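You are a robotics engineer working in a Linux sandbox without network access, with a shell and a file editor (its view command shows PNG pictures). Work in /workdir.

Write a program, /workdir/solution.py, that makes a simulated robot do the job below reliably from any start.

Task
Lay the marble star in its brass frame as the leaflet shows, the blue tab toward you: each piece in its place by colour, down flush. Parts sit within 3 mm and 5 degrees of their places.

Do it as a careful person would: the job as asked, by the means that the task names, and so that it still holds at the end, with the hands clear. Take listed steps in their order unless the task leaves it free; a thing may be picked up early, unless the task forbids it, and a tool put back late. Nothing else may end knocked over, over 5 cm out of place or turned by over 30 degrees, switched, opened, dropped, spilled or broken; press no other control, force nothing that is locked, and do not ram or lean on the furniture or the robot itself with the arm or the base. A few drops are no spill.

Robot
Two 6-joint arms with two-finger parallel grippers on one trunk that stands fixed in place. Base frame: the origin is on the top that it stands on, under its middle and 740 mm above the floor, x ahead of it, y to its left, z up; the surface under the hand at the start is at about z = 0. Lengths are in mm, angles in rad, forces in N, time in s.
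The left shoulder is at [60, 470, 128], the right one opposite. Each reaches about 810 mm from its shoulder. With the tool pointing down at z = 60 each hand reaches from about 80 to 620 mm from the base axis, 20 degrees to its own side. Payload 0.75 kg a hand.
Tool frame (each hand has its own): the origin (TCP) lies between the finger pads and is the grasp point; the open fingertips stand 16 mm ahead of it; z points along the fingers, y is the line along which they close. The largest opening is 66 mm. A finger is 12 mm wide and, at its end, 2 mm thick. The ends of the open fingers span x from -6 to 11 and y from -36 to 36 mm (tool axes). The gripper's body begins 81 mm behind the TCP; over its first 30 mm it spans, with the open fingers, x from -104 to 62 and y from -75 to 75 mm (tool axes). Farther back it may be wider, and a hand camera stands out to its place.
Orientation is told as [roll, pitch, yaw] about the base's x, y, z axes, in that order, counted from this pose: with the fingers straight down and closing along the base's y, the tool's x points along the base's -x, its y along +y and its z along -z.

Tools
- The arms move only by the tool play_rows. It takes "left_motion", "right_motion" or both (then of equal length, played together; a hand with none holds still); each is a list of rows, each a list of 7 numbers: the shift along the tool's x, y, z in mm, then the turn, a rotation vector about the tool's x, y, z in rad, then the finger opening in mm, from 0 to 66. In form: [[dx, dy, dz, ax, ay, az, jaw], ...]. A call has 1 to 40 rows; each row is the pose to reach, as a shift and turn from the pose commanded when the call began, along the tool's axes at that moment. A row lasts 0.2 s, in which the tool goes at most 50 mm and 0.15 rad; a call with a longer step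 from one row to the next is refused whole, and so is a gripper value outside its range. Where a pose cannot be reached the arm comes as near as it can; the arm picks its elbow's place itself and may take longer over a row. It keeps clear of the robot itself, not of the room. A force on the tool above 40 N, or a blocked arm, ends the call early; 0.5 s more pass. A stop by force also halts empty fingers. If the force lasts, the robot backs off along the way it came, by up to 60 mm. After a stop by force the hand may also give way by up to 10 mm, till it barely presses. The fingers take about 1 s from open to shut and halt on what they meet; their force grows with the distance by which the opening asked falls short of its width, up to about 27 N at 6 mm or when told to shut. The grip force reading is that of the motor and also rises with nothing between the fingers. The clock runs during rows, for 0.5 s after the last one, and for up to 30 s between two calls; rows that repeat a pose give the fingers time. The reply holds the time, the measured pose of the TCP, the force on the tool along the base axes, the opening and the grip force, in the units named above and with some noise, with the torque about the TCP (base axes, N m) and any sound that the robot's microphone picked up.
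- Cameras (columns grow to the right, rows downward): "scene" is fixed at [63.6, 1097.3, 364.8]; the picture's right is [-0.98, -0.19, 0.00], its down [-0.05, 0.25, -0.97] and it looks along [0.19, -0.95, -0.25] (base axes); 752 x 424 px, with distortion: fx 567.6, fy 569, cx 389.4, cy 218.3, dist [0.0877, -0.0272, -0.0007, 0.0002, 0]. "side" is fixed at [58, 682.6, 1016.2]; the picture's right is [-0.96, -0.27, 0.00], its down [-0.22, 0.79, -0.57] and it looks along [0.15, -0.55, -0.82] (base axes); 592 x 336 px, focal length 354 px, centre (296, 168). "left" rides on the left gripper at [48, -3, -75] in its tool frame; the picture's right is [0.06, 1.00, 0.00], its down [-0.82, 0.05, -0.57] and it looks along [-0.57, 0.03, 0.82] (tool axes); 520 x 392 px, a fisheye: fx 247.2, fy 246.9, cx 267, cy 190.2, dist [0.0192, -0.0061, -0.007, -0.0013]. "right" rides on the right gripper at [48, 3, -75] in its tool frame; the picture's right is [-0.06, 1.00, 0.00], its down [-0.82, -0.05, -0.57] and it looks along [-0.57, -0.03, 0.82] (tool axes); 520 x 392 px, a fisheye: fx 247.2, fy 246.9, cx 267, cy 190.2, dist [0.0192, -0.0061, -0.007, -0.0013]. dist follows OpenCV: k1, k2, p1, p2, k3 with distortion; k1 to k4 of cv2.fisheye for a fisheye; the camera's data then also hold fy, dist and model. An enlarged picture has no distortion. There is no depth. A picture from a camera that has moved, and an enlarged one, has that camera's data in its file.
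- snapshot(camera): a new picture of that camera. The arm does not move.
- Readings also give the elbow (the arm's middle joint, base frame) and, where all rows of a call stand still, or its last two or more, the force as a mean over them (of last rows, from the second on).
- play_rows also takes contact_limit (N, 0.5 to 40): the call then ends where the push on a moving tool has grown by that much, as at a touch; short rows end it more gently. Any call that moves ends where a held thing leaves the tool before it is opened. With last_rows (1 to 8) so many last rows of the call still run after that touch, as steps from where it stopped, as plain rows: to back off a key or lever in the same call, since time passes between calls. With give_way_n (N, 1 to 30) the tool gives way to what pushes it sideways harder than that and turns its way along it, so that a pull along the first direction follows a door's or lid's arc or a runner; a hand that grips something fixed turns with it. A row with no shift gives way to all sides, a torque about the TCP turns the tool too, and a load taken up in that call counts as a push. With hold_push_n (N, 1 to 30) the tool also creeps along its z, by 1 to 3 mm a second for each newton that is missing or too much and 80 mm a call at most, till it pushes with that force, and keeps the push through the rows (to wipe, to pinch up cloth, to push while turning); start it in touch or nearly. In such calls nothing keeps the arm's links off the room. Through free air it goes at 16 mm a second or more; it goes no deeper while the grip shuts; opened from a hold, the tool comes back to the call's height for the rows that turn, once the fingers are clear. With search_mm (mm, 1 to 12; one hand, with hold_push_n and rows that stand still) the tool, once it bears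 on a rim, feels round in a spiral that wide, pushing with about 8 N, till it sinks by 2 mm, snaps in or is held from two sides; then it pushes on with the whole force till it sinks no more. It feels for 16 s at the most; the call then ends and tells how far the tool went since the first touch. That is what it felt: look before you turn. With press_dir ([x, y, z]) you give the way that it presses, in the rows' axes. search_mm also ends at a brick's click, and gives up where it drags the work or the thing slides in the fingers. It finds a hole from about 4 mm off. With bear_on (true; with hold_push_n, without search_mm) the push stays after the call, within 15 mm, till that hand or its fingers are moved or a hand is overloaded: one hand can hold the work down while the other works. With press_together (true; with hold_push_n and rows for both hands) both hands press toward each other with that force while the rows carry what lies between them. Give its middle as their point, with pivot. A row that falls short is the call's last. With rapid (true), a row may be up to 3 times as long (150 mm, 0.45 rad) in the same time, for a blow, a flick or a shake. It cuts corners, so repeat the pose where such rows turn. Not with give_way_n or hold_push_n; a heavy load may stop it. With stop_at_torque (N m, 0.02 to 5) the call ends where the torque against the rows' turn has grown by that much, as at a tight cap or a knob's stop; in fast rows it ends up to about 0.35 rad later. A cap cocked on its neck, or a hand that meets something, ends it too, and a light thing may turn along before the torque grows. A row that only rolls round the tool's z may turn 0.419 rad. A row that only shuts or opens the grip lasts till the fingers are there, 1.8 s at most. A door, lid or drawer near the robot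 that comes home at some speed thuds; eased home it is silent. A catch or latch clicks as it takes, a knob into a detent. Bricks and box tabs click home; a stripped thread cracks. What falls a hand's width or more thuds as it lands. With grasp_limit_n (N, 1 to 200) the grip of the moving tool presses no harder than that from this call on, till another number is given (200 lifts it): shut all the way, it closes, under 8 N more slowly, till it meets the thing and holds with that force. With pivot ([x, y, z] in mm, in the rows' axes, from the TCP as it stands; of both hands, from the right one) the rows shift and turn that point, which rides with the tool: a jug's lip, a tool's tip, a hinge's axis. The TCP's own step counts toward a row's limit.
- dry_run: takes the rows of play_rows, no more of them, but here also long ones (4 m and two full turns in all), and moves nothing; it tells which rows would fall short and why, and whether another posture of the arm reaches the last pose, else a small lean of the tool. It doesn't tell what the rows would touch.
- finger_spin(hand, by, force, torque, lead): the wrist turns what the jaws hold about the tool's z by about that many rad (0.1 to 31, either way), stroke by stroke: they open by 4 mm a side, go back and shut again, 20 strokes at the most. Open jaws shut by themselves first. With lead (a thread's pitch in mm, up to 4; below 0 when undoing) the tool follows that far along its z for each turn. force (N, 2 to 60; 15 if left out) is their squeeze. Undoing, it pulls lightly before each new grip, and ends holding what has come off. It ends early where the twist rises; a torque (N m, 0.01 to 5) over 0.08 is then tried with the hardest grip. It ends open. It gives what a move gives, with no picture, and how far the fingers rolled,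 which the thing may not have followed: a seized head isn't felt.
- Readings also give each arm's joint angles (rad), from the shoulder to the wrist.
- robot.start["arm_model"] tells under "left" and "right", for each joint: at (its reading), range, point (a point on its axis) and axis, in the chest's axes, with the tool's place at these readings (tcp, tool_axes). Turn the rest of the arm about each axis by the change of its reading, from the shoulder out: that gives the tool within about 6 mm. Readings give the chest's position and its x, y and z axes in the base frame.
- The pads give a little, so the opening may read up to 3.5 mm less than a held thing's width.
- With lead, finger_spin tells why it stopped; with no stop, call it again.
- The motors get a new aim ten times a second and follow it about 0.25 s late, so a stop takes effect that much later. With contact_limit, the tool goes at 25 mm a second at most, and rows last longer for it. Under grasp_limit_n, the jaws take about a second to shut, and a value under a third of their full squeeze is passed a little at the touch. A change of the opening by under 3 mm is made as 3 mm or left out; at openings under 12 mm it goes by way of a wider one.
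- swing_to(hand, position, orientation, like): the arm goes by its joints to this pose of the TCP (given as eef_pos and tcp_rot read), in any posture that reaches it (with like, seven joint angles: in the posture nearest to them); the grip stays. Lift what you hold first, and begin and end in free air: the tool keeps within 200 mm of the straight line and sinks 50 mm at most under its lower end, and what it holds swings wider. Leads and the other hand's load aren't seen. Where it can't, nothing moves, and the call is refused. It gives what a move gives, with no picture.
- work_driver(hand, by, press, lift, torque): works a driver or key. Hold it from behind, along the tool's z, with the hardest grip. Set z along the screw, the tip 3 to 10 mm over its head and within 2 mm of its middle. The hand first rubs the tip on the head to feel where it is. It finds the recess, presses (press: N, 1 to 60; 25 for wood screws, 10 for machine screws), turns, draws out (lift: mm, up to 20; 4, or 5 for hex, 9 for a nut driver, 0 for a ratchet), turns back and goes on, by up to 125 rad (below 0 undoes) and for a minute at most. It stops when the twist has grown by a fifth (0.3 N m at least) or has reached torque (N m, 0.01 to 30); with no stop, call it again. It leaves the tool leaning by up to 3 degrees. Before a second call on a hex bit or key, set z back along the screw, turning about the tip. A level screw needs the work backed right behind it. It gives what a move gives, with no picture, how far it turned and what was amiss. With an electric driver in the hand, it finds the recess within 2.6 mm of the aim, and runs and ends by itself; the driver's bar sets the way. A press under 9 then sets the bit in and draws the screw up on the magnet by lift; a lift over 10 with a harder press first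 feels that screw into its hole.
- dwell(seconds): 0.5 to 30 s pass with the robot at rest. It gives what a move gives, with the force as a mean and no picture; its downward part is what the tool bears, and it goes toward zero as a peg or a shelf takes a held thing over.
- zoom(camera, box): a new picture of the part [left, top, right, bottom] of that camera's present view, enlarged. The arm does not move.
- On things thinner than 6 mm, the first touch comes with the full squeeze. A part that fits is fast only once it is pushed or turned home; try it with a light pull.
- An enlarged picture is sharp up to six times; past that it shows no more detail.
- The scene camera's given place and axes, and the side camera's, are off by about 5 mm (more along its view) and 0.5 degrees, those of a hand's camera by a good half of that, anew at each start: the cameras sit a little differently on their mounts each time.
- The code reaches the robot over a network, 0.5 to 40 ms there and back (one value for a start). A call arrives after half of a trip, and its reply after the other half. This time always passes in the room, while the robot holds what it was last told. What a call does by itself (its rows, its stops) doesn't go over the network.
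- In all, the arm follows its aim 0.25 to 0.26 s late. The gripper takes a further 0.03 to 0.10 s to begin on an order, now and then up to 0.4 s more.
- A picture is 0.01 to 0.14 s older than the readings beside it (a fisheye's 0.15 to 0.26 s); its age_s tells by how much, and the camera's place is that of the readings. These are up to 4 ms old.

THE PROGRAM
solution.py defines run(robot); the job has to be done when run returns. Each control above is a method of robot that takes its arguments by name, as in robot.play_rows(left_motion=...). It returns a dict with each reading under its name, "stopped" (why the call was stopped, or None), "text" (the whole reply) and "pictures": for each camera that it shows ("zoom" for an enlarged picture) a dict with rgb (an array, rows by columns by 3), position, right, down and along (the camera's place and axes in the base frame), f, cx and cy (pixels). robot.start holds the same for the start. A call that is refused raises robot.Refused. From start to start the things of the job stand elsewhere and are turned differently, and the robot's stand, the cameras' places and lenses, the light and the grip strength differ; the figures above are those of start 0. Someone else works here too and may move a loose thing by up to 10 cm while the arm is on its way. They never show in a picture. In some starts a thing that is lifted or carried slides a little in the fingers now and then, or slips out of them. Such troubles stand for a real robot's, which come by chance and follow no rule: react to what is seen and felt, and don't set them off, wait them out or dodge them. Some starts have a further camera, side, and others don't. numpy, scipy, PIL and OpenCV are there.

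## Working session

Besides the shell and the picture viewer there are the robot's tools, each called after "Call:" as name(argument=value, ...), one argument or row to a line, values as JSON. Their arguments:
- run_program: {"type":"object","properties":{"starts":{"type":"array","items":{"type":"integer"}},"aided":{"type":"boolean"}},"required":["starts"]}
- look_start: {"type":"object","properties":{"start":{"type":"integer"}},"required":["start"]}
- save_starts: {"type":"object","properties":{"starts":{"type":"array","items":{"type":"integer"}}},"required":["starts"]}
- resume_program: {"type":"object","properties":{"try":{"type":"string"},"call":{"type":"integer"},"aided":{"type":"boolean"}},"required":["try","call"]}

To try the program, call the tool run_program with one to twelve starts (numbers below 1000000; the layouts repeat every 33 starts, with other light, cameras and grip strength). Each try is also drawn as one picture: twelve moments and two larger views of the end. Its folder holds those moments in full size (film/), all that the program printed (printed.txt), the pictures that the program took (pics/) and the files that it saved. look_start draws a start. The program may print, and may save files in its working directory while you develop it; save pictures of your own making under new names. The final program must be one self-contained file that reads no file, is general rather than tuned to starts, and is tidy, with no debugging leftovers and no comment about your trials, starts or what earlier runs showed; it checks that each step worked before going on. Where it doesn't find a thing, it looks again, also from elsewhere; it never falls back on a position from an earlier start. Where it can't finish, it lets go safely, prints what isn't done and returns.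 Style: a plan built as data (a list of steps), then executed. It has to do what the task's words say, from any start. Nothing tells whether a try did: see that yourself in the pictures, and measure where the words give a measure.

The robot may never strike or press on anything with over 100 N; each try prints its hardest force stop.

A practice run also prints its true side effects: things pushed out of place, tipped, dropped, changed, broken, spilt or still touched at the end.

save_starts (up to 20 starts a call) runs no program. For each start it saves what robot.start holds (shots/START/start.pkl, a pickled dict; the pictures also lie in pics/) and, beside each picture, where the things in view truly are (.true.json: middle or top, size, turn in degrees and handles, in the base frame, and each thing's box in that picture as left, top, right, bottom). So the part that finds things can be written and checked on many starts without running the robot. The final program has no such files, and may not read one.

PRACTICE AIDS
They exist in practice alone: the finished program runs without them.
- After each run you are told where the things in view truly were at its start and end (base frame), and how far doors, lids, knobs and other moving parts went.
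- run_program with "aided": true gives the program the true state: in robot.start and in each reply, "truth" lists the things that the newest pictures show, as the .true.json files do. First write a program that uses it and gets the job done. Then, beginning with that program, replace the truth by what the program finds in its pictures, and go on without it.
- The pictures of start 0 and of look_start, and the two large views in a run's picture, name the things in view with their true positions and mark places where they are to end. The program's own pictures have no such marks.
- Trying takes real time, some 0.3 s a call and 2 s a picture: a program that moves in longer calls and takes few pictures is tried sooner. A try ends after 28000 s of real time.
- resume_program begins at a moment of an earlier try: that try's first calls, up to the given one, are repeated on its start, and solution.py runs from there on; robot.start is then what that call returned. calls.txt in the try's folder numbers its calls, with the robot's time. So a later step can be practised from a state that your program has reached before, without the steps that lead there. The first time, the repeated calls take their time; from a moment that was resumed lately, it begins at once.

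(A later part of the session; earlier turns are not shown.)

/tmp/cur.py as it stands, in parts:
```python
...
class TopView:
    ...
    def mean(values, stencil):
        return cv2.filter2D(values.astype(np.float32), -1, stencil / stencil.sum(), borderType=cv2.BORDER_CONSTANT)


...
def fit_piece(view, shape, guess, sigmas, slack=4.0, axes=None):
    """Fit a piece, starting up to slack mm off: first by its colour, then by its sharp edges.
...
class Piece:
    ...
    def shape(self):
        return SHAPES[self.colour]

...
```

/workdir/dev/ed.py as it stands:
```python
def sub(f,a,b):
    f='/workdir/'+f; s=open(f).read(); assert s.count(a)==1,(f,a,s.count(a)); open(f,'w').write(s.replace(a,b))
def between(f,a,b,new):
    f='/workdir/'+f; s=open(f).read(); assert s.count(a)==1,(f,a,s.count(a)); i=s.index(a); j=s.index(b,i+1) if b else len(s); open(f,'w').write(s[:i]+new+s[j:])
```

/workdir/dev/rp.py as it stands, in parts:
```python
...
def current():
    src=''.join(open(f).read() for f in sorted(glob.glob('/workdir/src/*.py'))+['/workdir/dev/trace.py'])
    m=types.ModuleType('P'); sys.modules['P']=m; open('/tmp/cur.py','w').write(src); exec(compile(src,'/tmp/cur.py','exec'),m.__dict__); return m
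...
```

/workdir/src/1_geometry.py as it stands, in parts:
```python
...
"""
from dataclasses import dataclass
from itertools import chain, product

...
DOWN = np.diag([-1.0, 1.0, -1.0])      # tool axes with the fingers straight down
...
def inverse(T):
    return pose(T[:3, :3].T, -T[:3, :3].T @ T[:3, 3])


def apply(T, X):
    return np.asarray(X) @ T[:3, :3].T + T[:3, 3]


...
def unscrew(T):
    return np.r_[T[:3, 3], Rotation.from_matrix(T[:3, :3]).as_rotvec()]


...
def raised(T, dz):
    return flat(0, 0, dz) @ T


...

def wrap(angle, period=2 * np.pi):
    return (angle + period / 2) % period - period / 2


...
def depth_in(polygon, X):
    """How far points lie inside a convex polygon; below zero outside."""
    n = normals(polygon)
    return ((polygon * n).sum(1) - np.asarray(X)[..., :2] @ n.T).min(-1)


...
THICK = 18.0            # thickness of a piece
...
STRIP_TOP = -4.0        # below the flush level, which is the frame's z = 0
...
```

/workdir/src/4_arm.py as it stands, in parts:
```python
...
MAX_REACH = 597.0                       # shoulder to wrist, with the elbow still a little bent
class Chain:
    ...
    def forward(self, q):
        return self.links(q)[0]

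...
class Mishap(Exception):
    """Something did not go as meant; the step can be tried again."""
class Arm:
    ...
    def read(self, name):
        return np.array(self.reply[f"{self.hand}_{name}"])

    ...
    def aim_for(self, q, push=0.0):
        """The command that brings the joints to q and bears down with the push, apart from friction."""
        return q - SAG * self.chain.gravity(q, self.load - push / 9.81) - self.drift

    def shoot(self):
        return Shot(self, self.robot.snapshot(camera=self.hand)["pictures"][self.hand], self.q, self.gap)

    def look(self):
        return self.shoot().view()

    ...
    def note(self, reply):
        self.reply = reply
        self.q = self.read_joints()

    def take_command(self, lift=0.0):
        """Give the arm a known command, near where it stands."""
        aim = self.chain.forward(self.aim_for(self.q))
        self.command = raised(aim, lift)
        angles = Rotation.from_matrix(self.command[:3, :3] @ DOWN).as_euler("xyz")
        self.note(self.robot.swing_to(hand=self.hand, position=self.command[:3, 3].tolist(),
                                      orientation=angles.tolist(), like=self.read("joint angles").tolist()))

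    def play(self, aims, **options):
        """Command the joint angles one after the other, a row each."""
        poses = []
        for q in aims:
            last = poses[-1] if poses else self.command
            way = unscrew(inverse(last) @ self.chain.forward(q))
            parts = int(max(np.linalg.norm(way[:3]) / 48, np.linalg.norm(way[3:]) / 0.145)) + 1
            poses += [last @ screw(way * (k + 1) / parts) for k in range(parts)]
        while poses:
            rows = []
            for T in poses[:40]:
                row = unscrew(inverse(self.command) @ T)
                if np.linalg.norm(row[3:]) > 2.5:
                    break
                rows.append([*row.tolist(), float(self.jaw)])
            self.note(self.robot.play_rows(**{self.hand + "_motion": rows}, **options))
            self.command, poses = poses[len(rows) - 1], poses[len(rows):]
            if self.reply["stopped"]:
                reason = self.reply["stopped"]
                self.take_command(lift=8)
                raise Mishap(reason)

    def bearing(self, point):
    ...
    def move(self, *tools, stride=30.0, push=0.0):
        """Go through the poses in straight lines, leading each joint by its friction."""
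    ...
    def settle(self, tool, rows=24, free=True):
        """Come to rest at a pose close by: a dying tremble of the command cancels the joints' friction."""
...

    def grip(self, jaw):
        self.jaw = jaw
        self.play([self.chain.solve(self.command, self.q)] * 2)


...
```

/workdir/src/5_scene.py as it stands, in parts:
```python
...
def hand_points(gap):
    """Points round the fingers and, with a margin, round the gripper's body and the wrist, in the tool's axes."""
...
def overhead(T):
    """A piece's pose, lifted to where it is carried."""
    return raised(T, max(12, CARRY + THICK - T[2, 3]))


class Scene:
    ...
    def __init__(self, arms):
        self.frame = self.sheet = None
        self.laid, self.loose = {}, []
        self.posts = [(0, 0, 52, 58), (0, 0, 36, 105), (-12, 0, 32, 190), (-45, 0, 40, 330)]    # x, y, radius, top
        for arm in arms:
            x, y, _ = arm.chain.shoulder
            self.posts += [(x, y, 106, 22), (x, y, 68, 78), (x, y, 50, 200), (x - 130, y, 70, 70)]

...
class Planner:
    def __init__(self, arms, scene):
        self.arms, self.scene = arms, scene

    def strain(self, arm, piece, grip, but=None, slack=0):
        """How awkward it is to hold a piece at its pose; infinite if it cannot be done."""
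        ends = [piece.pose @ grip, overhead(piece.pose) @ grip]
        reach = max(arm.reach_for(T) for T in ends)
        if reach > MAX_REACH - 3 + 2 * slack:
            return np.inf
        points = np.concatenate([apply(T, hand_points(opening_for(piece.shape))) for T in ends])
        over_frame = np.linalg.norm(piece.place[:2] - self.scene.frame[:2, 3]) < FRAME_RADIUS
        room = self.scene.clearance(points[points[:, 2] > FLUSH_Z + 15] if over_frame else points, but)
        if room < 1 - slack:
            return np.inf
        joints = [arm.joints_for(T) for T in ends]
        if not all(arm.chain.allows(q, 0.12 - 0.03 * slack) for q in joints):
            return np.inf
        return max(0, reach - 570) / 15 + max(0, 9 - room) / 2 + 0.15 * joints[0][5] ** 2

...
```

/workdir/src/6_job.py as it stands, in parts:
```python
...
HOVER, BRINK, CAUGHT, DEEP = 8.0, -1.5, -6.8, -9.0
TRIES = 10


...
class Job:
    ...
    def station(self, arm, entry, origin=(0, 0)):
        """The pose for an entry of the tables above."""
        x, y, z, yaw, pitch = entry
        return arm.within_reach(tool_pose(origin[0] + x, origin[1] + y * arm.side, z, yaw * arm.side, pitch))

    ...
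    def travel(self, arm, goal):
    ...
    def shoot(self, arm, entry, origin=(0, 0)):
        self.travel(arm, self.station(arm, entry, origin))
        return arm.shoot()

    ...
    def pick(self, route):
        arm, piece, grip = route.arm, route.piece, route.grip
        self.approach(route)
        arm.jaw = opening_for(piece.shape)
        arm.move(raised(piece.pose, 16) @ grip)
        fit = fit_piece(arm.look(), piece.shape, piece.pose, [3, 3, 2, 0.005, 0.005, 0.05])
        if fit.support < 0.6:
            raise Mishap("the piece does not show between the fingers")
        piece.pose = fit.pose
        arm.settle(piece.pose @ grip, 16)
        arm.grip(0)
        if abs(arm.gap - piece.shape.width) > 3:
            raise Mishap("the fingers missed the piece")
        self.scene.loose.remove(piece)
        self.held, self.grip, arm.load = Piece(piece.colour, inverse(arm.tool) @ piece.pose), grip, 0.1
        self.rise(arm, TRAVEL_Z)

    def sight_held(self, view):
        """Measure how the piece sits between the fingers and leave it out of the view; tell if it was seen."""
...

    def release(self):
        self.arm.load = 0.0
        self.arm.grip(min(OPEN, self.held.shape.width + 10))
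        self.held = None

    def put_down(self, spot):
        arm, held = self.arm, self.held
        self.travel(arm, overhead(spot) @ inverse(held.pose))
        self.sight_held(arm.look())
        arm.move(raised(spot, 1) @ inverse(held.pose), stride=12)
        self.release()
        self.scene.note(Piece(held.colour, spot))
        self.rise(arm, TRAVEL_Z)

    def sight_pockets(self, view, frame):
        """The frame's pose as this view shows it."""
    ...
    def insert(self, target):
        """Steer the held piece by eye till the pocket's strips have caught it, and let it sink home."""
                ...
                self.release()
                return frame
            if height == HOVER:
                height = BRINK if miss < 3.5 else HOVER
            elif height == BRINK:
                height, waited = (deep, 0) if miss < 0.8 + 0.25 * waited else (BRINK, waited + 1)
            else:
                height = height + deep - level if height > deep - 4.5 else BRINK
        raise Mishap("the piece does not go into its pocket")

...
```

```bash
cd /workdir/dev && cat > /tmp/e.py <<'E'
import sys; sys.path.insert(0,'/workdir/dev')
from ed import *
sub('src/1_geometry.py','from dataclasses import dataclass\n','from contextlib import suppress\nfrom dataclasses import dataclass\n')
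between('src/4_arm.py','    def take_command(self','    def play(self','''    def take_command(self, lift=0.0):
        """Give the arm a known command, near where it stands."""
        aim = self.chain.forward(self.aim_for(self.q))
        for self.command in (raised(aim, lift), raised(aim, 40), aim):
            angles = Rotation.from_matrix(self.command[:3, :3] @ DOWN).as_euler("xyz")
            with suppress(self.robot.Refused):
                self.note(self.robot.swing_to(hand=self.hand, position=self.command[:3, 3].tolist(),
                                              orientation=angles.tolist(), like=self.read("joint angles").tolist()))
                return

''')
sub('src/4_arm.py','''            if self.reply["stopped"]:
                reason = self.reply["stopped"]
                self.take_command(lift=8)
                raise Mishap(reason)
''','''            if self.reply["stopped"] or "out of reach" in self.reply["text"]:
                reason = self.reply["stopped"] or "the arm cannot get there"
                self.take_command(lift=8)
                raise Mishap(reason)
''')
sub('src/4_arm.py','''    def grip(self, jaw):''','''    def home_in(self, tool):
        """Settle at the pose, and again if the readings show the tool off it."""
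        for tolerance in (1, 1.3, 2.5):
            self.settle(tool, 16)
            if np.linalg.norm((self.tool - tool)[:3, 3] / [3, 3, 1.6]) < tolerance:
                return
        raise Mishap("the hand does not get to its place")

    def grip(self, jaw):''')
sub('src/5_scene.py','self.posts += [(x, y, 106, 22), (x, y, 68, 78), (x, y, 50, 200), (x - 130, y, 70, 70)]',
 'self.posts += [(x, y, 106, 22), (x, y, 68, 78), (x, y, 88, 115), (x, y, 74, 220), (x - 130, y, 70, 70)]')
sub('src/5_scene.py','''        self.arms, self.scene = arms, scene

''','''        self.arms, self.scene = arms, scene
        self.shunned = []           # tool poses at which taking a piece has failed

''')
sub('src/5_scene.py','''        if reach > MAX_REACH - 3 + 2 * slack:
            return np.inf
''','''        if reach > MAX_REACH - 3 + 2 * slack or any(alike(ends[0], T) for T in self.shunned):
            return np.inf
''')
sub('src/1_geometry.py','''def wrap(angle''','''def alike(A, B):
    way = unscrew(inverse(A) @ B)
    return np.linalg.norm(way[:3]) < 8 and np.linalg.norm(way[3:]) < 0.15


def wrap(angle''')
sub('src/6_job.py','''        self.travel(arm, self.station(arm, entry, origin))
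        return arm.shoot()''','''        with suppress(Mishap):
            self.travel(arm, self.station(arm, entry, origin))
        return arm.shoot()''')
sub('src/6_job.py','''        arm.move(raised(piece.pose, 16) @ grip)
        fit = fit_piece(arm.look(), piece.shape, piece.pose, [3, 3, 2, 0.005, 0.005, 0.05])
        if fit.support < 0.6:
            raise Mishap("the piece does not show between the fingers")
        piece.pose = fit.pose
        arm.settle(piece.pose @ grip, 16)
        arm.grip(0)
        if abs(arm.gap - piece.shape.width) > 3:
            raise Mishap("the fingers missed the piece")
''','''        try:
            arm.move(raised(piece.pose, 16) @ grip)
            fit = fit_piece(arm.look(), piece.shape, piece.pose, [3, 3, 2, 0.005, 0.005, 0.05])
            if fit.support < 0.6:
                raise Mishap("the piece does not show between the fingers")
            piece.pose = fit.pose
            arm.home_in(piece.pose @ grip)
            arm.grip(0)
            if abs(arm.gap - piece.shape.width) > 3:
                raise Mishap("the fingers missed the piece")
        except Mishap:
            self.planner.shunned.append(piece.pose @ grip)
            raise
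''')
sub('src/6_job.py','''    def release(self):''','''    def bite(self):
        """How far the fingertips reach below the top of the held piece."""
        return -apply(inverse(self.held.pose), hand_points(self.held.shape.width)[:6])[:, 2].min()

    def release(self):''')
between('src/6_job.py','        self.sight_held(arm.look())\n        self.travel(arm, overhead(frame @ target)','        raise Mishap("the piece does not go','''        if not self.sight_held(arm.look()) or not LEAST_BITE < self.bite() < MOST_BITE:
            raise Mishap("the piece does not sit well in the fingers")
        self.travel(arm, overhead(frame @ target) @ inverse(held.pose))
        height, waited = HOVER, 0
        for _ in range(16):
            arm.settle(raised(frame @ target, THICK + height) @ inverse(held.pose), free=height >= BRINK)
            view = arm.look()
            if not self.sight_held(view):
                raise Mishap("the piece sits askew in the fingers")
            frame = self.sight_pockets(view, frame)
            corners = apply(inverse(frame @ target) @ arm.tool @ held.pose, foot)
            miss, level = -depth_in(held.shape.outline, corners).min(), corners[:, 2].mean()
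            caught = corners[:, 2].max() < STRIP_TOP - 1
            if height < BRINK and level < CAUGHT and caught:
                self.release()
                return frame
            if self.bite() > MOST_BITE:
                raise Mishap("the piece sits too deep in the fingers")
            deep = max(DEEP, 1 - THICK + self.bite())
            if height == HOVER:
                height = BRINK if miss < 3.5 else HOVER
            elif height == BRINK:
                height, waited = (deep, 0) if miss < 0.8 + 0.25 * waited else (BRINK, waited + 1)
            elif height > deep - 4.5 and np.ptp(corners[:, 2]) < 5:
                height += min(deep - level, -0.5)
            else:
                height = BRINK
''')
sub('src/6_job.py','TRIES = 10\n','LEAST_BITE, MOST_BITE = 3.5, THICK + CAUGHT - 1\nTRIES = 10\n')
E
python /tmp/e.py && cd .. && ./build.sh && cd dev && (python c2.py $(seq 0 16) > c2a.txt & python c2.py $(seq 17 32) > c2b.txt; wait); cat c2a.txt c2b.txt | cut -c1-170
```

```text
1676 solution.py
0 16 l(2.6,0.5)*>R0.1 | 3s max 1 room 12
1 16 R3.3~* | 1s max 0 room 11
2 16  | 1s max 0 room 14
3 16 r(1.3,0.3)>L0.2 r(4.2,0.5)>L0.2 r(4.3,0.5)*>R0.1 | 3s max 1 room 17
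4 16 R4.0~* | 2s max 1 room 11
5 16 l(7.5,0.5)*>L0.0 | 3s max 1 room 2
6 16  | 3s max 1 room 17
7 16 SLIDE(0.3,0.30,[-17.  42.])>L0.1* | 1s max 0 room 13
8 16  | 2s max 1 room 23
9 16 R3.2~ R3.3~ | 1s max 0 room 13
10 16 l(3.0,0.5)*>L0.5 SLIDE(0.7,0.39,[-17. -42.])>R1.3~* | 3s max 1 room 20
11 16  | 1s max 0 room 12
12 16 l(2.9,0.5)*>R0.1 | 4s max 1 room 15
13 16  | 1s max 0 room 15
14 16 SLIDE(0.9,0.75,[-53. -53.])>R1.3~* l(2.8,0.5)*>R0.0 | 3s max 1 room 11
15 16 SLIDE(0.7,0.58,[-42. -17.])>R2.0~* | 2s max 1 room 15
16 16 SLIDE(0.5,0.39,[-32. -32.])>L2.4~ SLIDE(0.5,0.39,[-32. -32.])>R1.5~* | 2s max 1 room 15
17 16 l(3.0,0.5)*>L0.1 | 2s max 1 room 16
18 16  | 2s max 1 room 14
19 16 SLIDE(0.8,0.58,[-29.  69.])>L0.4* | 2s max 1 room 13
20 16 r(1.3,0.3)>L0.0 SLIDE(0.6,0.58,[-32. -32.])>R1.3~* | 2s max 1 room 10
21 16 R4.4~ | 1s max 0 room 13
22 16  | 2s max 1 room 22
23 16 SLIDE(0.7,0.58,[-17.  42.])>L1.3~* r(2.7,0.5)*>L0.0 SLIDE(0.8,0.58,[-42. -17.])>R1.6~* | 2s max 1 room 17
24 16 l(3.0,0.5)*>R0.1 | 3s max 1 room 17
25 16 SLIDE(4.6,0.75,[-69. -29.])>R2.5~* | 3s max 1 room 16
26 16  | 3s max 1 room 13
27 16 SLIDE(0.5,0.39,[-17.  42.])>L0.2* L3.9~ | 2s max 1 room 15
28 16 L3.4~* | 1s max 0 room 15
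29 16  | 1s max 0 room 11
30 16 r(3.2,0.5)*>R0.1 | 2s max 1 room 21
31 16 SLIDE(0.6,0.58,[-32. -32.])>R2.0~* L4.3~ | 2s max 1 room 14
32 16  | 2s max 1 room 12
```

Call:
run_program(
  starts=[9,12,13,15,16,17],
)

```text
start 9: the program ran to its end; ended at 1611 s after 879 calls; force stops 0; side effects: none; picture: runs/015_start9/film.png
truly, at the start (base frame, mm): green marble diamond middle [212.0, 275.0, 9.0], turned 147.0 degrees; black marble diamond middle [193.0, -269.0, 9.0], turned -83.0 degrees; green marble diamond middle [524.0, 445.0, 9.0], turned -77.0 degrees; black marble diamond middle [211.0, -360.0, 9.0], turned 162.0 degrees; green marble diamond middle [199.0, 470.0, 9.0], turned 149.0 degrees; black marble diamond middle [477.0, -281.0, 9.0], turned -152.0 degrees; green marble diamond middle [391.0, -143.0, 9.0], turned 34.0 degrees; black marble diamond middle [316.0, 436.0, 9.0], turned -86.0 degrees; yellow marble square middle [416.0, 287.0, 9.0], turned -90.0 degrees; red marble square middle [257.0, -161.0, 9.0], turned -56.0 degrees; yellow marble square middle [600.0, -225.0, 9.0], turned 161.0 degrees; red marble square middle [576.0, 337.0, 9.0], turned 23.0 degrees; yellow marble square middle [136.0, -95.0, 9.0], turned -115.0 degrees; red marble square middle [443.0, 361.0, 9.0], turned -71.0 degrees; yellow marble square middle [94.0, 171.0, 9.0], turned 148.0 degrees; red marble square middle [295.0, -248.0, 9.0], turned -79.0 degrees
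truly, at the end (base frame, mm): green marble diamond middle [390.0, 89.0, 21.0], turned -157.0 degrees; black marble diamond middle [327.0, 26.0, 21.0], turned -112.0 degrees; green marble diamond middle [327.0, 115.0, 21.0], turned -67.0 degrees; black marble diamond middle [302.0, 89.0, 21.0], turned 157.0 degrees; green marble diamond middle [301.0, 52.0, 21.0], turned -158.0 degrees; black marble diamond middle [390.0, 52.0, 21.0], turned 158.0 degrees; green marble diamond middle [363.0, 26.0, 21.0], turned 112.0 degrees; black marble diamond middle [364.0, 115.0, 21.0], turned -113.0 degrees; yellow marble square middle [346.0, 159.0, 21.0], turned -45.0 degrees; red marble square middle [257.0, -161.0, 9.0], turned -56.0 degrees; yellow marble square middle [257.0, 71.0, 21.0], turned -135.0 degrees; red marble square middle [576.0, 337.0, 9.0], turned 23.0 degrees; yellow marble square middle [434.0, 70.0, 21.0], turned -45.0 degrees; red marble square middle [443.0, 361.0, 9.0], turned -71.0 degrees; yellow marble square middle [269.0, 167.0, 39.0], turned -155.0 degrees; red marble square middle [295.0, -248.0, 9.0], turned -79.0 degrees
green diamond at 292 degrees: the piece sits too deep in the fingers
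green diamond at 292 degrees: the piece sits too deep in the fingers
green diamond at 202 degrees: the piece does not sit well in the fingers
yellow square at 90 degrees: stopped in row 14 (left hand): the held thing left the tool; the commanded pose is now the measured one
yellow square at 270 degrees: the piece is no longer where it was
yellow square at 270 degrees: the piece is no longer where it was
yellow square at 270 degrees: the piece is no longer where it was
yellow square at 270 degrees: the piece is no longer where it was
yellow square at 270 degrees: the piece is no longer where it was
yellow square at 270 degrees: the piece is no longer where it was
yellow square at 270 degrees: the piece is no longer where it was
yellow square at 270 degrees: the piece is no longer where it was
yellow square at 270 degrees: the piece is no longer where it was
yellow square at 270 degrees: the piece is no longer where it was
Stopped: the yellow square at 270 degrees could not be laid
Not done: yellow square at 270 degrees, red square at 45 degrees, red square at 135 degrees, red square at 315 degrees, red square at 225 degrees
wall 1240 s

start 12: the program ran to its end; ended at 1486 s after 693 calls; force stops 0; side effects: none; picture: runs/015_start12/film.png
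truly, at the start (base frame, mm): green marble diamond middle [46.0, 159.0, 9.0], turned -25.0 degrees; black marble diamond middle [286.0, -172.0, 9.0], turned -69.0 degrees; green marble diamond middle [366.0, 377.0, 9.0], turned -92.0 degrees; black marble diamond middle [81.0, -180.0, 9.0], turned 49.0 degrees; green marble diamond middle [424.0, 271.0, 9.0], turned -83.0 degrees; black marble diamond middle [190.0, -265.0, 9.0], turned -146.0 degrees; green marble diamond middle [390.0, -125.0, 9.0], turned -77.0 degrees; black marble diamond middle [265.0, 517.0, 9.0], turned 137.0 degrees; yellow marble square middle [547.0, 324.0, 9.0], turned -110.0 degrees; red marble square middle [465.0, -114.0, 9.0], turned 103.0 degrees; yellow marble square middle [466.0, -324.0, 9.0], turned 21.0 degrees; red marble square middle [524.0, 454.0, 9.0], turned -19.0 degrees; yellow marble square middle [470.0, -234.0, 9.0], turned 35.0 degrees; red marble square middle [315.0, 252.0, 9.0], turned 15.0 degrees; yellow marble square middle [240.0, 383.0, 9.0], turned -45.0 degrees; red marble square middle [382.0, -351.0, 9.0], turned 147.0 degrees
truly, at the end (base frame, mm): green marble diamond middle [393.0, 85.0, 21.0], turned 22.0 degrees; black marble diamond middle [329.0, 23.0, 21.0], turned -114.0 degrees; green marble diamond middle [366.0, 23.0, 21.0], turned -69.0 degrees; black marble diamond middle [304.0, 87.0, 21.0], turned -23.0 degrees; green marble diamond middle [330.0, 112.0, 21.0], turned -68.0 degrees; black marble diamond middle [392.0, 48.0, 21.0], turned 156.0 degrees; green marble diamond middle [303.0, 50.0, 21.0], turned -158.0 degrees; black marble diamond middle [367.0, 111.0, 21.0], turned -113.0 degrees; yellow marble square middle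 [436.0, 66.0, 21.0], turned 44.0 degrees; red marble square middle [465.0, -114.0, 9.0], turned 103.0 degrees; yellow marble square middle [447.0, 243.0, 9.0], turned 124.0 degrees; red marble square middle [524.0, 454.0, 9.0], turned -19.0 degrees; yellow marble square middle [470.0, -234.0, 9.0], turned 35.0 degrees; red marble square middle [315.0, 252.0, 9.0], turned 15.0 degrees; yellow marble square middle [350.0, 156.0, 21.0], turned -46.0 degrees; red marble square middle [382.0, -351.0, 9.0], turned 147.0 degrees
green diamond at 202 degrees: the piece sits too deep in the fingers
black diamond at 68 degrees: stopped in row 3 (left hand): the held thing left the tool; the commanded pose is now the measured one
black diamond at 68 degrees: the piece does not go into its pocket
yellow square at 0 degrees: stopped in row 10 (left hand): the held thing left the tool; the commanded pose is now the measured one
yellow square at 0 degrees: a yellow piece cannot be found
yellow square at 0 degrees: stopped in row 5 (left hand): the held thing left the tool; the commanded pose is now the measured one
yellow square at 0 degrees: the piece sits too deep in the fingers
yellow square at 0 degrees: stopped in row 3 (left hand): the held thing left the tool; the commanded pose is now the measured one
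yellow square at 0 degrees: the piece does not go into its pocket
yellow square at 0 degrees: the piece sits too deep in the fingers
yellow square at 0 degrees: the hand does not get to its place
yellow square at 0 degrees: the piece sits too deep in the fingers
yellow square at 0 degrees: the piece sits too deep in the fingers
Stopped: the yellow square at 0 degrees could not be laid
Not done: yellow square at 0 degrees, yellow square at 180 degrees, yellow square at 270 degrees, red square at 45 degrees, red square at 135 degrees, red square at 315 degrees, red square at 225 degrees
wall 1095 s

start 13: the program ran to its end; ended at 829 s after 399 calls; force stops 0; side effects: none; picture: runs/015_start13/film.png
truly, at the start (base frame, mm): green marble diamond middle [193.0, 162.0, 9.0], turned -98.0 degrees; black marble diamond middle [320.0, -273.0, 9.0], turned -70.0 degrees; green marble diamond middle [534.0, 287.0, 9.0], turned 147.0 degrees; black marble diamond middle [262.0, -418.0, 9.0], turned -63.0 degrees; green marble diamond middle [425.0, 232.0, 9.0], turned 66.0 degrees; black marble diamond middle [498.0, -437.0, 9.0], turned 3.0 degrees; green marble diamond middle [388.0, -234.0, 9.0], turned -93.0 degrees; black marble diamond middle [367.0, 342.0, 9.0], turned -172.0 degrees; yellow marble square middle [204.0, 334.0, 9.0], turned -163.0 degrees; red marble square middle [121.0, -244.0, 9.0], turned -78.0 degrees; yellow marble square middle [502.0, -317.0, 9.0], turned -33.0 degrees; red marble square middle [332.0, 217.0, 9.0], turned -6.0 degrees; yellow marble square middle [600.0, -424.0, 9.0], turned -75.0 degrees; red marble square middle [656.0, 289.0, 9.0], turned 159.0 degrees; yellow marble square middle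 [75.0, 163.0, 9.0], turned 161.0 degrees; red marble square middle [401.0, -348.0, 9.0], turned -147.0 degrees
truly, at the end (base frame, mm): green marble diamond middle [301.0, -49.0, 21.0], turned -158.0 degrees; black marble diamond middle [327.0, -75.0, 21.0], turned -113.0 degrees; green marble diamond middle [389.0, -12.0, 21.0], turned -157.0 degrees; black marble diamond middle [300.0, -12.0, 21.0], turned -22.0 degrees; green marble diamond middle [327.0, 13.0, 21.0], turned 112.0 degrees; black marble diamond middle [389.0, -49.0, 21.0], turned -23.0 degrees; green marble diamond middle [363.0, -74.0, 21.0], turned -68.0 degrees; black marble diamond middle [364.0, 14.0, 21.0], turned 67.0 degrees; yellow marble square middle [256.0, -30.0, 21.0], turned -135.0 degrees; red marble square middle [282.0, -93.0, 21.0], turned -90.0 degrees; yellow marble square middle [434.0, -31.0, 21.0], turned -45.0 degrees; red marble square middle [408.0, 33.0, 21.0], turned -90.0 degrees; yellow marble square middle [345.0, -119.0, 21.0], turned -45.0 degrees; red marble square middle [282.0, 33.0, 21.0], turned 90.0 degrees; yellow marble square middle [345.0, 58.0, 21.0], turned -135.0 degrees; red marble square middle [408.0, -93.0, 21.0], turned -180.0 degrees
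The star is laid.
wall 592 s

start 15: the program ran to its end; ended at 836 s after 403 calls; force stops 0; side effects: none; picture: runs/015_start15/film.png
truly, at the start (base frame, mm): green marble diamond middle [489.0, 508.0, 9.0], turned 138.0 degrees; black marble diamond middle [99.0, -84.0, 9.0], turned 29.0 degrees; green marble diamond middle [401.0, 307.0, 9.0], turned -72.0 degrees; black marble diamond middle [249.0, -215.0, 9.0], turned -171.0 degrees; green marble diamond middle [481.0, 337.0, 9.0], turned -105.0 degrees; black marble diamond middle [474.0, -154.0, 9.0], turned -91.0 degrees; green marble diamond middle [379.0, -201.0, 9.0], turned -119.0 degrees; black marble diamond middle [215.0, 493.0, 9.0], turned 165.0 degrees; yellow marble square middle [48.0, 171.0, 9.0], turned -63.0 degrees; red marble square middle [153.0, -285.0, 9.0], turned -61.0 degrees; yellow marble square middle [568.0, -286.0, 9.0], turned -140.0 degrees; red marble square middle [635.0, 426.0, 9.0], turned -50.0 degrees; yellow marble square middle [592.0, -200.0, 9.0], turned 118.0 degrees; red marble square middle [306.0, 289.0, 9.0], turned -38.0 degrees; yellow marble square middle [393.0, 406.0, 9.0], turned -167.0 degrees; red marble square middle [291.0, -349.0, 9.0], turned 107.0 degrees
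truly, at the end (base frame, mm): green marble diamond middle [327.0, 114.0, 21.0], turned 113.0 degrees; black marble diamond middle [389.0, 51.0, 21.0], turned 157.0 degrees; green marble diamond middle [390.0, 88.0, 21.0], turned 23.0 degrees; black marble diamond middle [301.0, 88.0, 21.0], turned 157.0 degrees; green marble diamond middle [301.0, 51.0, 21.0], turned 23.0 degrees; black marble diamond middle [327.0, 26.0, 21.0], turned -113.0 degrees; green marble diamond middle [363.0, 25.0, 21.0], turned -68.0 degrees; black marble diamond middle [363.0, 114.0, 21.0], turned 68.0 degrees; yellow marble square middle [433.0, 70.0, 21.0], turned -45.0 degrees; red marble square middle [282.0, 7.0, 21.0], turned 0.0 degrees; yellow marble square middle [256.0, 70.0, 21.0], turned -135.0 degrees; red marble square middle [282.0, 133.0, 21.0], turned 90.0 degrees; yellow marble square middle [345.0, -19.0, 21.0], turned 135.0 degrees; red marble square middle [408.0, 133.0, 21.0], turned 0.0 degrees; yellow marble square middle [345.0, 159.0, 21.0], turned 135.0 degrees; red marble square middle [408.0, 7.0, 21.0], turned 180.0 degrees
The star is laid.
wall 616 s

start 16: the program ran to its end; ended at 1081 s after 507 calls; force stops 0; side effects: none; picture: runs/015_start16/film.png
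truly, at the start (base frame, mm): green marble diamond middle [111.0, 339.0, 9.0], turned 29.0 degrees; black marble diamond middle [550.0, -354.0, 9.0], turned -175.0 degrees; green marble diamond middle [536.0, 333.0, 9.0], turned -28.0 degrees; black marble diamond middle [65.0, -130.0, 9.0], turned -82.0 degrees; green marble diamond middle [302.0, 463.0, 9.0], turned -34.0 degrees; black marble diamond middle [418.0, -284.0, 9.0], turned 0.0 degrees; green marble diamond middle [570.0, -269.0, 9.0], turned 177.0 degrees; black marble diamond middle [322.0, 345.0, 9.0], turned 71.0 degrees; yellow marble square middle [438.0, 334.0, 9.0], turned -25.0 degrees; red marble square middle [178.0, -367.0, 9.0], turned 118.0 degrees; yellow marble square middle [239.0, -265.0, 9.0], turned 18.0 degrees; red marble square middle [386.0, 228.0, 9.0], turned 86.0 degrees; yellow marble square middle [321.0, -216.0, 9.0], turned -48.0 degrees; red marble square middle [226.0, 219.0, 9.0], turned -133.0 degrees; yellow marble square middle [86.0, 201.0, 9.0], turned 108.0 degrees; red marble square middle [307.0, -458.0, 9.0], turned 4.0 degrees
truly, at the end (base frame, mm): green marble diamond middle [313.0, -25.0, 21.0], turned -68.0 degrees; black marble diamond middle [277.0, -25.0, 21.0], turned -112.0 degrees; green marble diamond middle [277.0, 64.0, 21.0], turned -67.0 degrees; black marble diamond middle [340.0, 1.0, 21.0], turned -22.0 degrees; green marble diamond middle [339.0, 39.0, 21.0], turned -157.0 degrees; black marble diamond middle [251.0, 38.0, 21.0], turned 158.0 degrees; green marble diamond middle [250.0, 1.0, 21.0], turned -157.0 degrees; black marble diamond middle [313.0, 63.0, 21.0], turned 68.0 degrees; yellow marble square middle [383.0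, 20.0, 21.0], turned -45.0 degrees; red marble square middle [232.0, -44.0, 21.0], turned -180.0 degrees; yellow marble square middle [206.0, 19.0, 21.0], turned 45.0 degrees; red marble square middle [232.0, 82.0, 21.0], turned 90.0 degrees; yellow marble square middle [295.0, -69.0, 21.0], turned -45.0 degrees; red marble square middle [357.0, 83.0, 21.0], turned -180.0 degrees; yellow marble square middle [294.0, 109.0, 21.0], turned 135.0 degrees; red marble square middle [357.0, -43.0, 21.0], turned 90.0 degrees
green diamond at 292 degrees: the piece cannot be taken that way
green diamond at 202 degrees: the piece sits too deep in the fingers
red square at 315 degrees: the piece sits too deep in the fingers
red square at 225 degrees: the piece sits too deep in the fingers
The star is laid.
wall 748 s

start 17: the program crashed; ended at 850 s after 409 calls; force stops 0; side effects: inlay red1 is still touched; picture: runs/015_start17/film.png
truly, at the start (base frame, mm): green marble diamond middle [157.0, 166.0, 9.0], turned -83.0 degrees; black marble diamond middle [87.0, -111.0, 9.0], turned 71.0 degrees; green marble diamond middle [507.0, 410.0, 9.0], turned -177.0 degrees; black marble diamond middle [199.0, -314.0, 9.0], turned 98.0 degrees; green marble diamond middle [548.0, 233.0, 9.0], turned 45.0 degrees; black marble diamond middle [349.0, -390.0, 9.0], turned 176.0 degrees; green marble diamond middle [486.0, -364.0, 9.0], turned -159.0 degrees; black marble diamond middle [375.0, 400.0, 9.0], turned -122.0 degrees; yellow marble square middle [425.0, 143.0, 9.0], turned -1.0 degrees; red marble square middle [241.0, -222.0, 9.0], turned 164.0 degrees; yellow marble square middle [387.0, -498.0, 9.0], turned -9.0 degrees; red marble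 square middle [291.0, 163.0, 9.0], turned 74.0 degrees; yellow marble square middle [632.0, -416.0, 9.0], turned 158.0 degrees; red marble square middle [187.0, 395.0, 9.0], turned -61.0 degrees; yellow marble square middle [165.0, 276.0, 9.0], turned 115.0 degrees; red marble square middle [462.0, -285.0, 9.0], turned -87.0 degrees
truly, at the end (base frame, mm): green marble diamond middle [301.0, -48.0, 21.0], turned -157.0 degrees; black marble diamond middle [301.0, -11.0, 21.0], turned 157.0 degrees; green marble diamond middle [389.0, -12.0, 21.0], turned -158.0 degrees; black marble diamond middle [327.0, -74.0, 21.0], turned 67.0 degrees; green marble diamond middle [327.0, 14.0, 21.0], turned 112.0 degrees; black marble diamond middle [389.0, -48.0, 21.0], turned 157.0 degrees; green marble diamond middle [363.0, -73.0, 21.0], turned -68.0 degrees; black marble diamond middle [364.0, 15.0, 21.0], turned 67.0 degrees; yellow marble square middle [257.0, -29.0, 21.0], turned 45.0 degrees; red marble square middle [408.0, -93.0, 21.0], turned 180.0 degrees; yellow marble square middle [345.0, -118.0, 21.0], turned 45.0 degrees; red marble square middle [409.0, 30.0, 35.0], turned 0.0 degrees; yellow marble square middle [434.0, -30.0, 21.0], turned -135.0 degrees; red marble square middle [187.0, 395.0, 9.0], turned -61.0 degrees; yellow marble square middle [345.0, 59.0, 21.0], turned 135.0 degrees; red marble square middle [462.0, -285.0, 9.0], turned -87.0 degrees
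green diamond at 112 degrees: the piece does not sit well in the fingers
black diamond at 247 degrees: stopped in row 3 (right hand): the held thing left the tool; the commanded pose is now the measured one
wall 624 s
Traceback (most recent call last):
  File "solution.py", line 1674, in run
    try: _run(L)
         ~~~~^^^
  File "solution.py", line 1578, in run
    job.lay(step)
    ~~~~~~~^^^^^^
  File "solution.py", line 1599, in g
    r=f(self,*a,**k)
  File "solution.py", line 1563, in lay
    frame = self.insert(self.fetch(step))
  File "solution.py", line 1599, in g
    r=f(self,*a,**k)
  File "solution.py", line 1479, in insert
    arm.settle(raised(frame @ target, THICK + height) @ inverse(held.pose), free=height >= BRINK)
    ~~~~~~~~~~^^^^^^^^^^^^^^^^^^^^^^^^^^^^^^^^^^^^^^^^^^^^^^^^^^^^^^^^^^^^^^^^^^^^^^^^^^^^^^^^^^^
  File "solution.py", line 873, in settle
    start, aim = self.aim_for(self.q), self.aim_for(q)
                                       ~~~~~~~~~~~~^^^
  File "solution.py", line 783, in aim_for
    return q - SAG * self.chain.gravity(q, self.load - push / 9.81) - self.drift
                     ~~~~~~~~~~~~~~~~~~^^^^^^^^^^^^^^^^^^^^^^^^^^^^
  File "solution.py", line 708, in gravity
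    T, axes, pivots = self.links(q)
                      ~~~~~~~~~~^^^
  File "solution.py", line 669, in links
    for j, R in enumerate(turn(self.axes * (q - self.home)[:, None])):
                                            ~~^~~~~~~~~~~
TypeError: unsupported operand type(s) for -: 'NoneType' and 'float'
```

```bash
cd /workdir && cat > dev/tr.sh <<'E'
#!/bin/bash
# tr.sh RUN PATTERN BEFORE AFTER
grep -B${3:-8} -A${4:-0} -E "$2" /workdir/runs/$1/trace.txt | sed -E 's/held //g; s/sup //g; s/frame //; s/ +/ /g; s/\[ /[/g; s/([0-9]\.[0-9])[0-9]/\1/g; s/ t=[0-9]+//' | cut -c1-${W:-170}
E
chmod +x dev/tr.sh; dev/tr.sh 015_start16 "too deep" 7; dev/tr.sh 015_start9 "too deep|sit well" 7;  tail -7 runs/015_start17/trace.txt | sed -E 's/ +/ /g' | cut -c1-170
```

```text
 pressed [0.0 2.4 -0.4 -0.4 0.3 -0.0] dz 1.0 [15.9 2.4 -0.3]
 pick right green [503.0 -301.0 8.5 ] lean 0.3 cost 2.1 to [254.7 1.3 30. ] #150
 took: moved [6.3 3.0 -1.0 0.1] gap 32.9
 [0.3 0.0 0.4 -0.0 -0.8 0.0] 0.9/81 n1 [0.5 0.2 0.5 -0.0 -0.7 -0.1] 0.7/65 n1 | 0.9/199 miss 0.2 level 6.1 [-0.5 -0.0 0.1 ] F [-0.3 2. -4.6] #162
 [0.3 0.1 -0.2 0.0 0.1 -0.1] 0.8/71 n1 | 0.9/186 miss 2.2 level -1.3 [-0.5 0.9 -0.1] F [-2. -7.4 -4.2] #164
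 [0.6 0.0 -0.7 0.0 0.3 -0.1] 0.8/66 n1 | 0.9/184 miss 0.4 level -1.9 [0.0 0.2 0.2 ] F [-0.7 -1.6 -4.2] #166
 [1.8 -0.1 -3.3 0.1 1.9 -0.7] 0.7/64 n19 | 0.9/174 miss 1.5 level -5.5 [-0.8 1.4 0.2] F [2.1 5.9 -1.1] #168
green diamond at 202 degrees: the piece sits too deep in the fingers
--
== red square at 315 degrees 15 #391
 pick right red [311.9 -458.1 8.5] lean 0.0 cost 0.1 to [361.8 -43.2 30. ] #391
 took: moved [-0.5 0.4 -0.3 -0.6] gap 48.3
 [-0.2 0.0 -0.6 0.1 1.2 0.0] 0.8/65 n1 [0.0 0.0 -0.7 -0.4 0.6 -0.0] 0.9/71 n1 | 0.9/171 miss 1.0 level 9.1 [-0.2 -1.1 -0.0] F [-3.2 -6.1 -2.2] #403
 [0.0 0.1 -0.9 -0.2 0.5 0.0] 0.9/74 n1 | 0.9/148 miss 1.0 level 0.3 [-0.5 -0.0 0. ] F [4.1 6.5 -0.2] #405
 [0.0 0.1 -1.0 -0.0 0.0 0.1] 0.9/75 n1 | 0.9/134 miss 0.6 level -2.3 [-0.5 -0.1 -0.1] F [2.1 4.9 -2.5] #407
 [3.1 0.1 -2.4 -0.0 -6.6 0.3] 0.9/71 n19 | 0.9/124 miss 0.9 level -5.2 [-4.9 -4.7 -0.2 ] F [1.8 1.9 -0.7] #409
red square at 315 degrees: the piece sits too deep in the fingers
--
 [0.7 -0.2 -1.3 0.0 -0.0 0.1 ] 0.8/63 n1 | 0.8/132 miss 1.1 level -6.4 [-0.3 0.1 0.1] F [3.5 -6.7 0. ] #464
 [0.3 -0.6 -1.8 -0.0 2.0 0. ] 0.9/75 n19 | 0.9/125 miss 0.9 level -9.2 [1.4 -1.5 0.1] F [-1.8 3.2 -1. ] #466
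 seat True [-0.3 -0.1 -0.0 1.1 -0.1 0.0] 1.0/100 0.8 #469
== red square at 225 degrees 13 #469
 pick right red [182.2 -368.5 8.8] lean 0.3 cost 1.2 to [236.2 -43. 30. ] #469
 took: moved [1.0 -0.3 0.3 0.2] gap 48.3
 [-0.6 0.0 -0.7 0.1 0.3 -0.1] 1.0/55 n1 [0.3 0.2 -3.5 0.0 7.2 -0.1] 0.7/58 n19 | 0.9/122 miss 1.7 level 11.9 [4.6 4.8 -0.1] F [-0.9 -1.6 -1.5] #481
red square at 225 degrees: the piece sits too deep in the fingers
 [-1.4 -0.1 0.5 0.2 -1.1 -0.4] 0.9/74 n1 [-1.3 0.0 0.1 -0.0 -0.9 -0.5 ] 0.9/72 n1 | 0.9/217 miss 1.3 level 9.8 [0.0 0.0 0.2] F [-1. -1.6 -1.8] #117
 [-1.2 0.1 -0.3 0.1 -0.7 -0.4] 0.9/71 n1 | 0.9/179 miss 1.3 level -2.6 [-0.1 0.5 -0.1] F [-1.8 -3.2 -4.6] #119
 [-1.8 0.3 -0.8 -0.3 1.6 0.4] 0.9/72 n1 | 0.9/170 miss 1.2 level -4.3 [1.9 2.1 -0.6] F [-0.3 -1.6 -5.2] #121
 [-1.5 0.5 -1.6 -0.5 2.7 0.8] 0.9/72 n1 | 0.9/169 miss 1.6 level -5.1 [0.8 1.0 -0.5] F [4.8 8.3 -3.6] #123
 [-1.1 -0.1 -0.1 0.3 -0.4 -0.2] 0.9/72 n1 | 0.9/174 miss 3.4 level -0.3 [-2.5 -2.5 0.8] F [6.1 8.6 0. ] #125
 [-1.2 0.0 -0.2 0.1 -0.6 -0.4] 0.9/70 n1 | 0.9/193 miss 1.2 level -1.3 [-0.1 -0.3 0.4] F [2. 2.1 -2.7] #127
 [-1.5 0.6 -1.8 -0.3 3.4 1.0] 0.9/74 n19 | 0.9/172 miss 2.1 level -5.7 [2.1 3.3 -1.2] F [6.8 10.7 -0.4] #129
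green diamond at 292 degrees: the piece sits too deep in the fingers
 put down [390. -130. 18.] #131
 [-1.9 0.2 -0.1 -0.1 1.3 0.0] 0.9/74 n1
 pick right green [390. -130. 9.] lean 0.3 cost 1.4 to [365.2 26.1 30. ] #136
 took: moved [0.2 -2.7 -1.8 0.7] gap 32.9
 [-2.4 0.3 -0.9 -0.3 1.2 0.3] 0.9/77 n1 [-2.2 0.1 -1.3 -0.5 1.5 0.6] 0.9/72 n1 | 0.9/207 miss 1.5 level 12.7 [-0.2 -0.1 -0.5 ] F [0.4 0.9 0.1] #148
 [-2.1 0.1 -1.3 -0.1 1.8 0.7] 0.8/70 n1 | 0.9/185 miss 1.5 level 2.9 [-0.5 0.3 -0.1] F [3.2 3.6 -0.3] #150
 [-0.9 0.4 -2.7 -0.0 0.9 0.6] 0.9/69 n19 | 0.9/170 miss 1.5 level -4.0 [-0.3 -0.5 0.0] F [6.1 8.7 -2.7] #152
green diamond at 292 degrees: the piece sits too deep in the fingers
--
 [-0.8 -0.0 0.4 -0.1 -0.4 -0.4] 0.8/70 n1 | 0.9/172 miss 1.5 level -11.7 [0.3 0.5 -0.2] F [-1.9 -2.5 -0.7] #180
 pressed [1.0 1. -1.0 -0.2 0.0 0.1] dz 0.8 [-1.6 -2.8 9.7]
 felt -0.2 0.9/145
 seat True [-0.1 0.8 -0.4 3.4 2.1 -0.1] 0.9/91 0.9 #187
== green diamond at 202 degrees 4 #187
 pick left green [201.8 472.8 8.6] lean 0.3 cost 1.4 to [302.4 52.1 30. ] #188
 took: moved [0.3 2.3 -1.7 0.1] gap 32.9
 [1.2 -0.0 0.7 0.0 0.3 -0.2] 0.3/29 n19 green diamond at 202 degrees: the piece does not sit well in the fingers
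 held [1.27 0.15 0.55 0.03 0.87 0.02] sup 0.92/72 n1 | frame 0.88/126 miss 0.91 level -2.2 [ 0.06 -0.36 0.31] F [ 5.2 -6.3 -0.8] t=819 #399
 held [ 1.24 0.17 0.5 -0.02 0.96 0.02] sup 0.92/73 n1 | frame 0.89/136 miss 2.22 level -3.9 [ 0.1 0.59 -0.03] F [-8.3 10.8 -5.2] t=825 #401
 held [ 1.23 0.16 0.55 0.02 0.87 -0.01] sup 0.88/69 n1 | frame 0.90/140 miss 1.68 level -2.0 [-0. 0.41 -0.1 ] F [-4.4 6.2 -2.8] t=831 #403
 held [1.35 0.18 0.44 0.07 0.9 0.03] sup 0.99/77 n1 | frame 0.92/149 miss 0.47 level -0.1 [ 0.06 0.22 -0.32] F [-4. 4.7 -2.4] t=837 #405
 held [ 4.32 0.21 -1.01 -0.02 -5.9 -0.21] sup 0.82/63 n19 | frame 0.89/120 miss 0.67 level -7.0 [-4.89 -5.23 0.19] F [ 10. -12.2 1.1] t=842 #407
 held [ -0.29 0.13 1.08 0. -14.19 -0.06] sup 0.97/56 n19 | frame 0.85/137 miss 4.66 level -4.3 [-5.97 -5.66 -0.17] F [-4.3 6.7 -2.8] t=850 #409
wall 624 s
```

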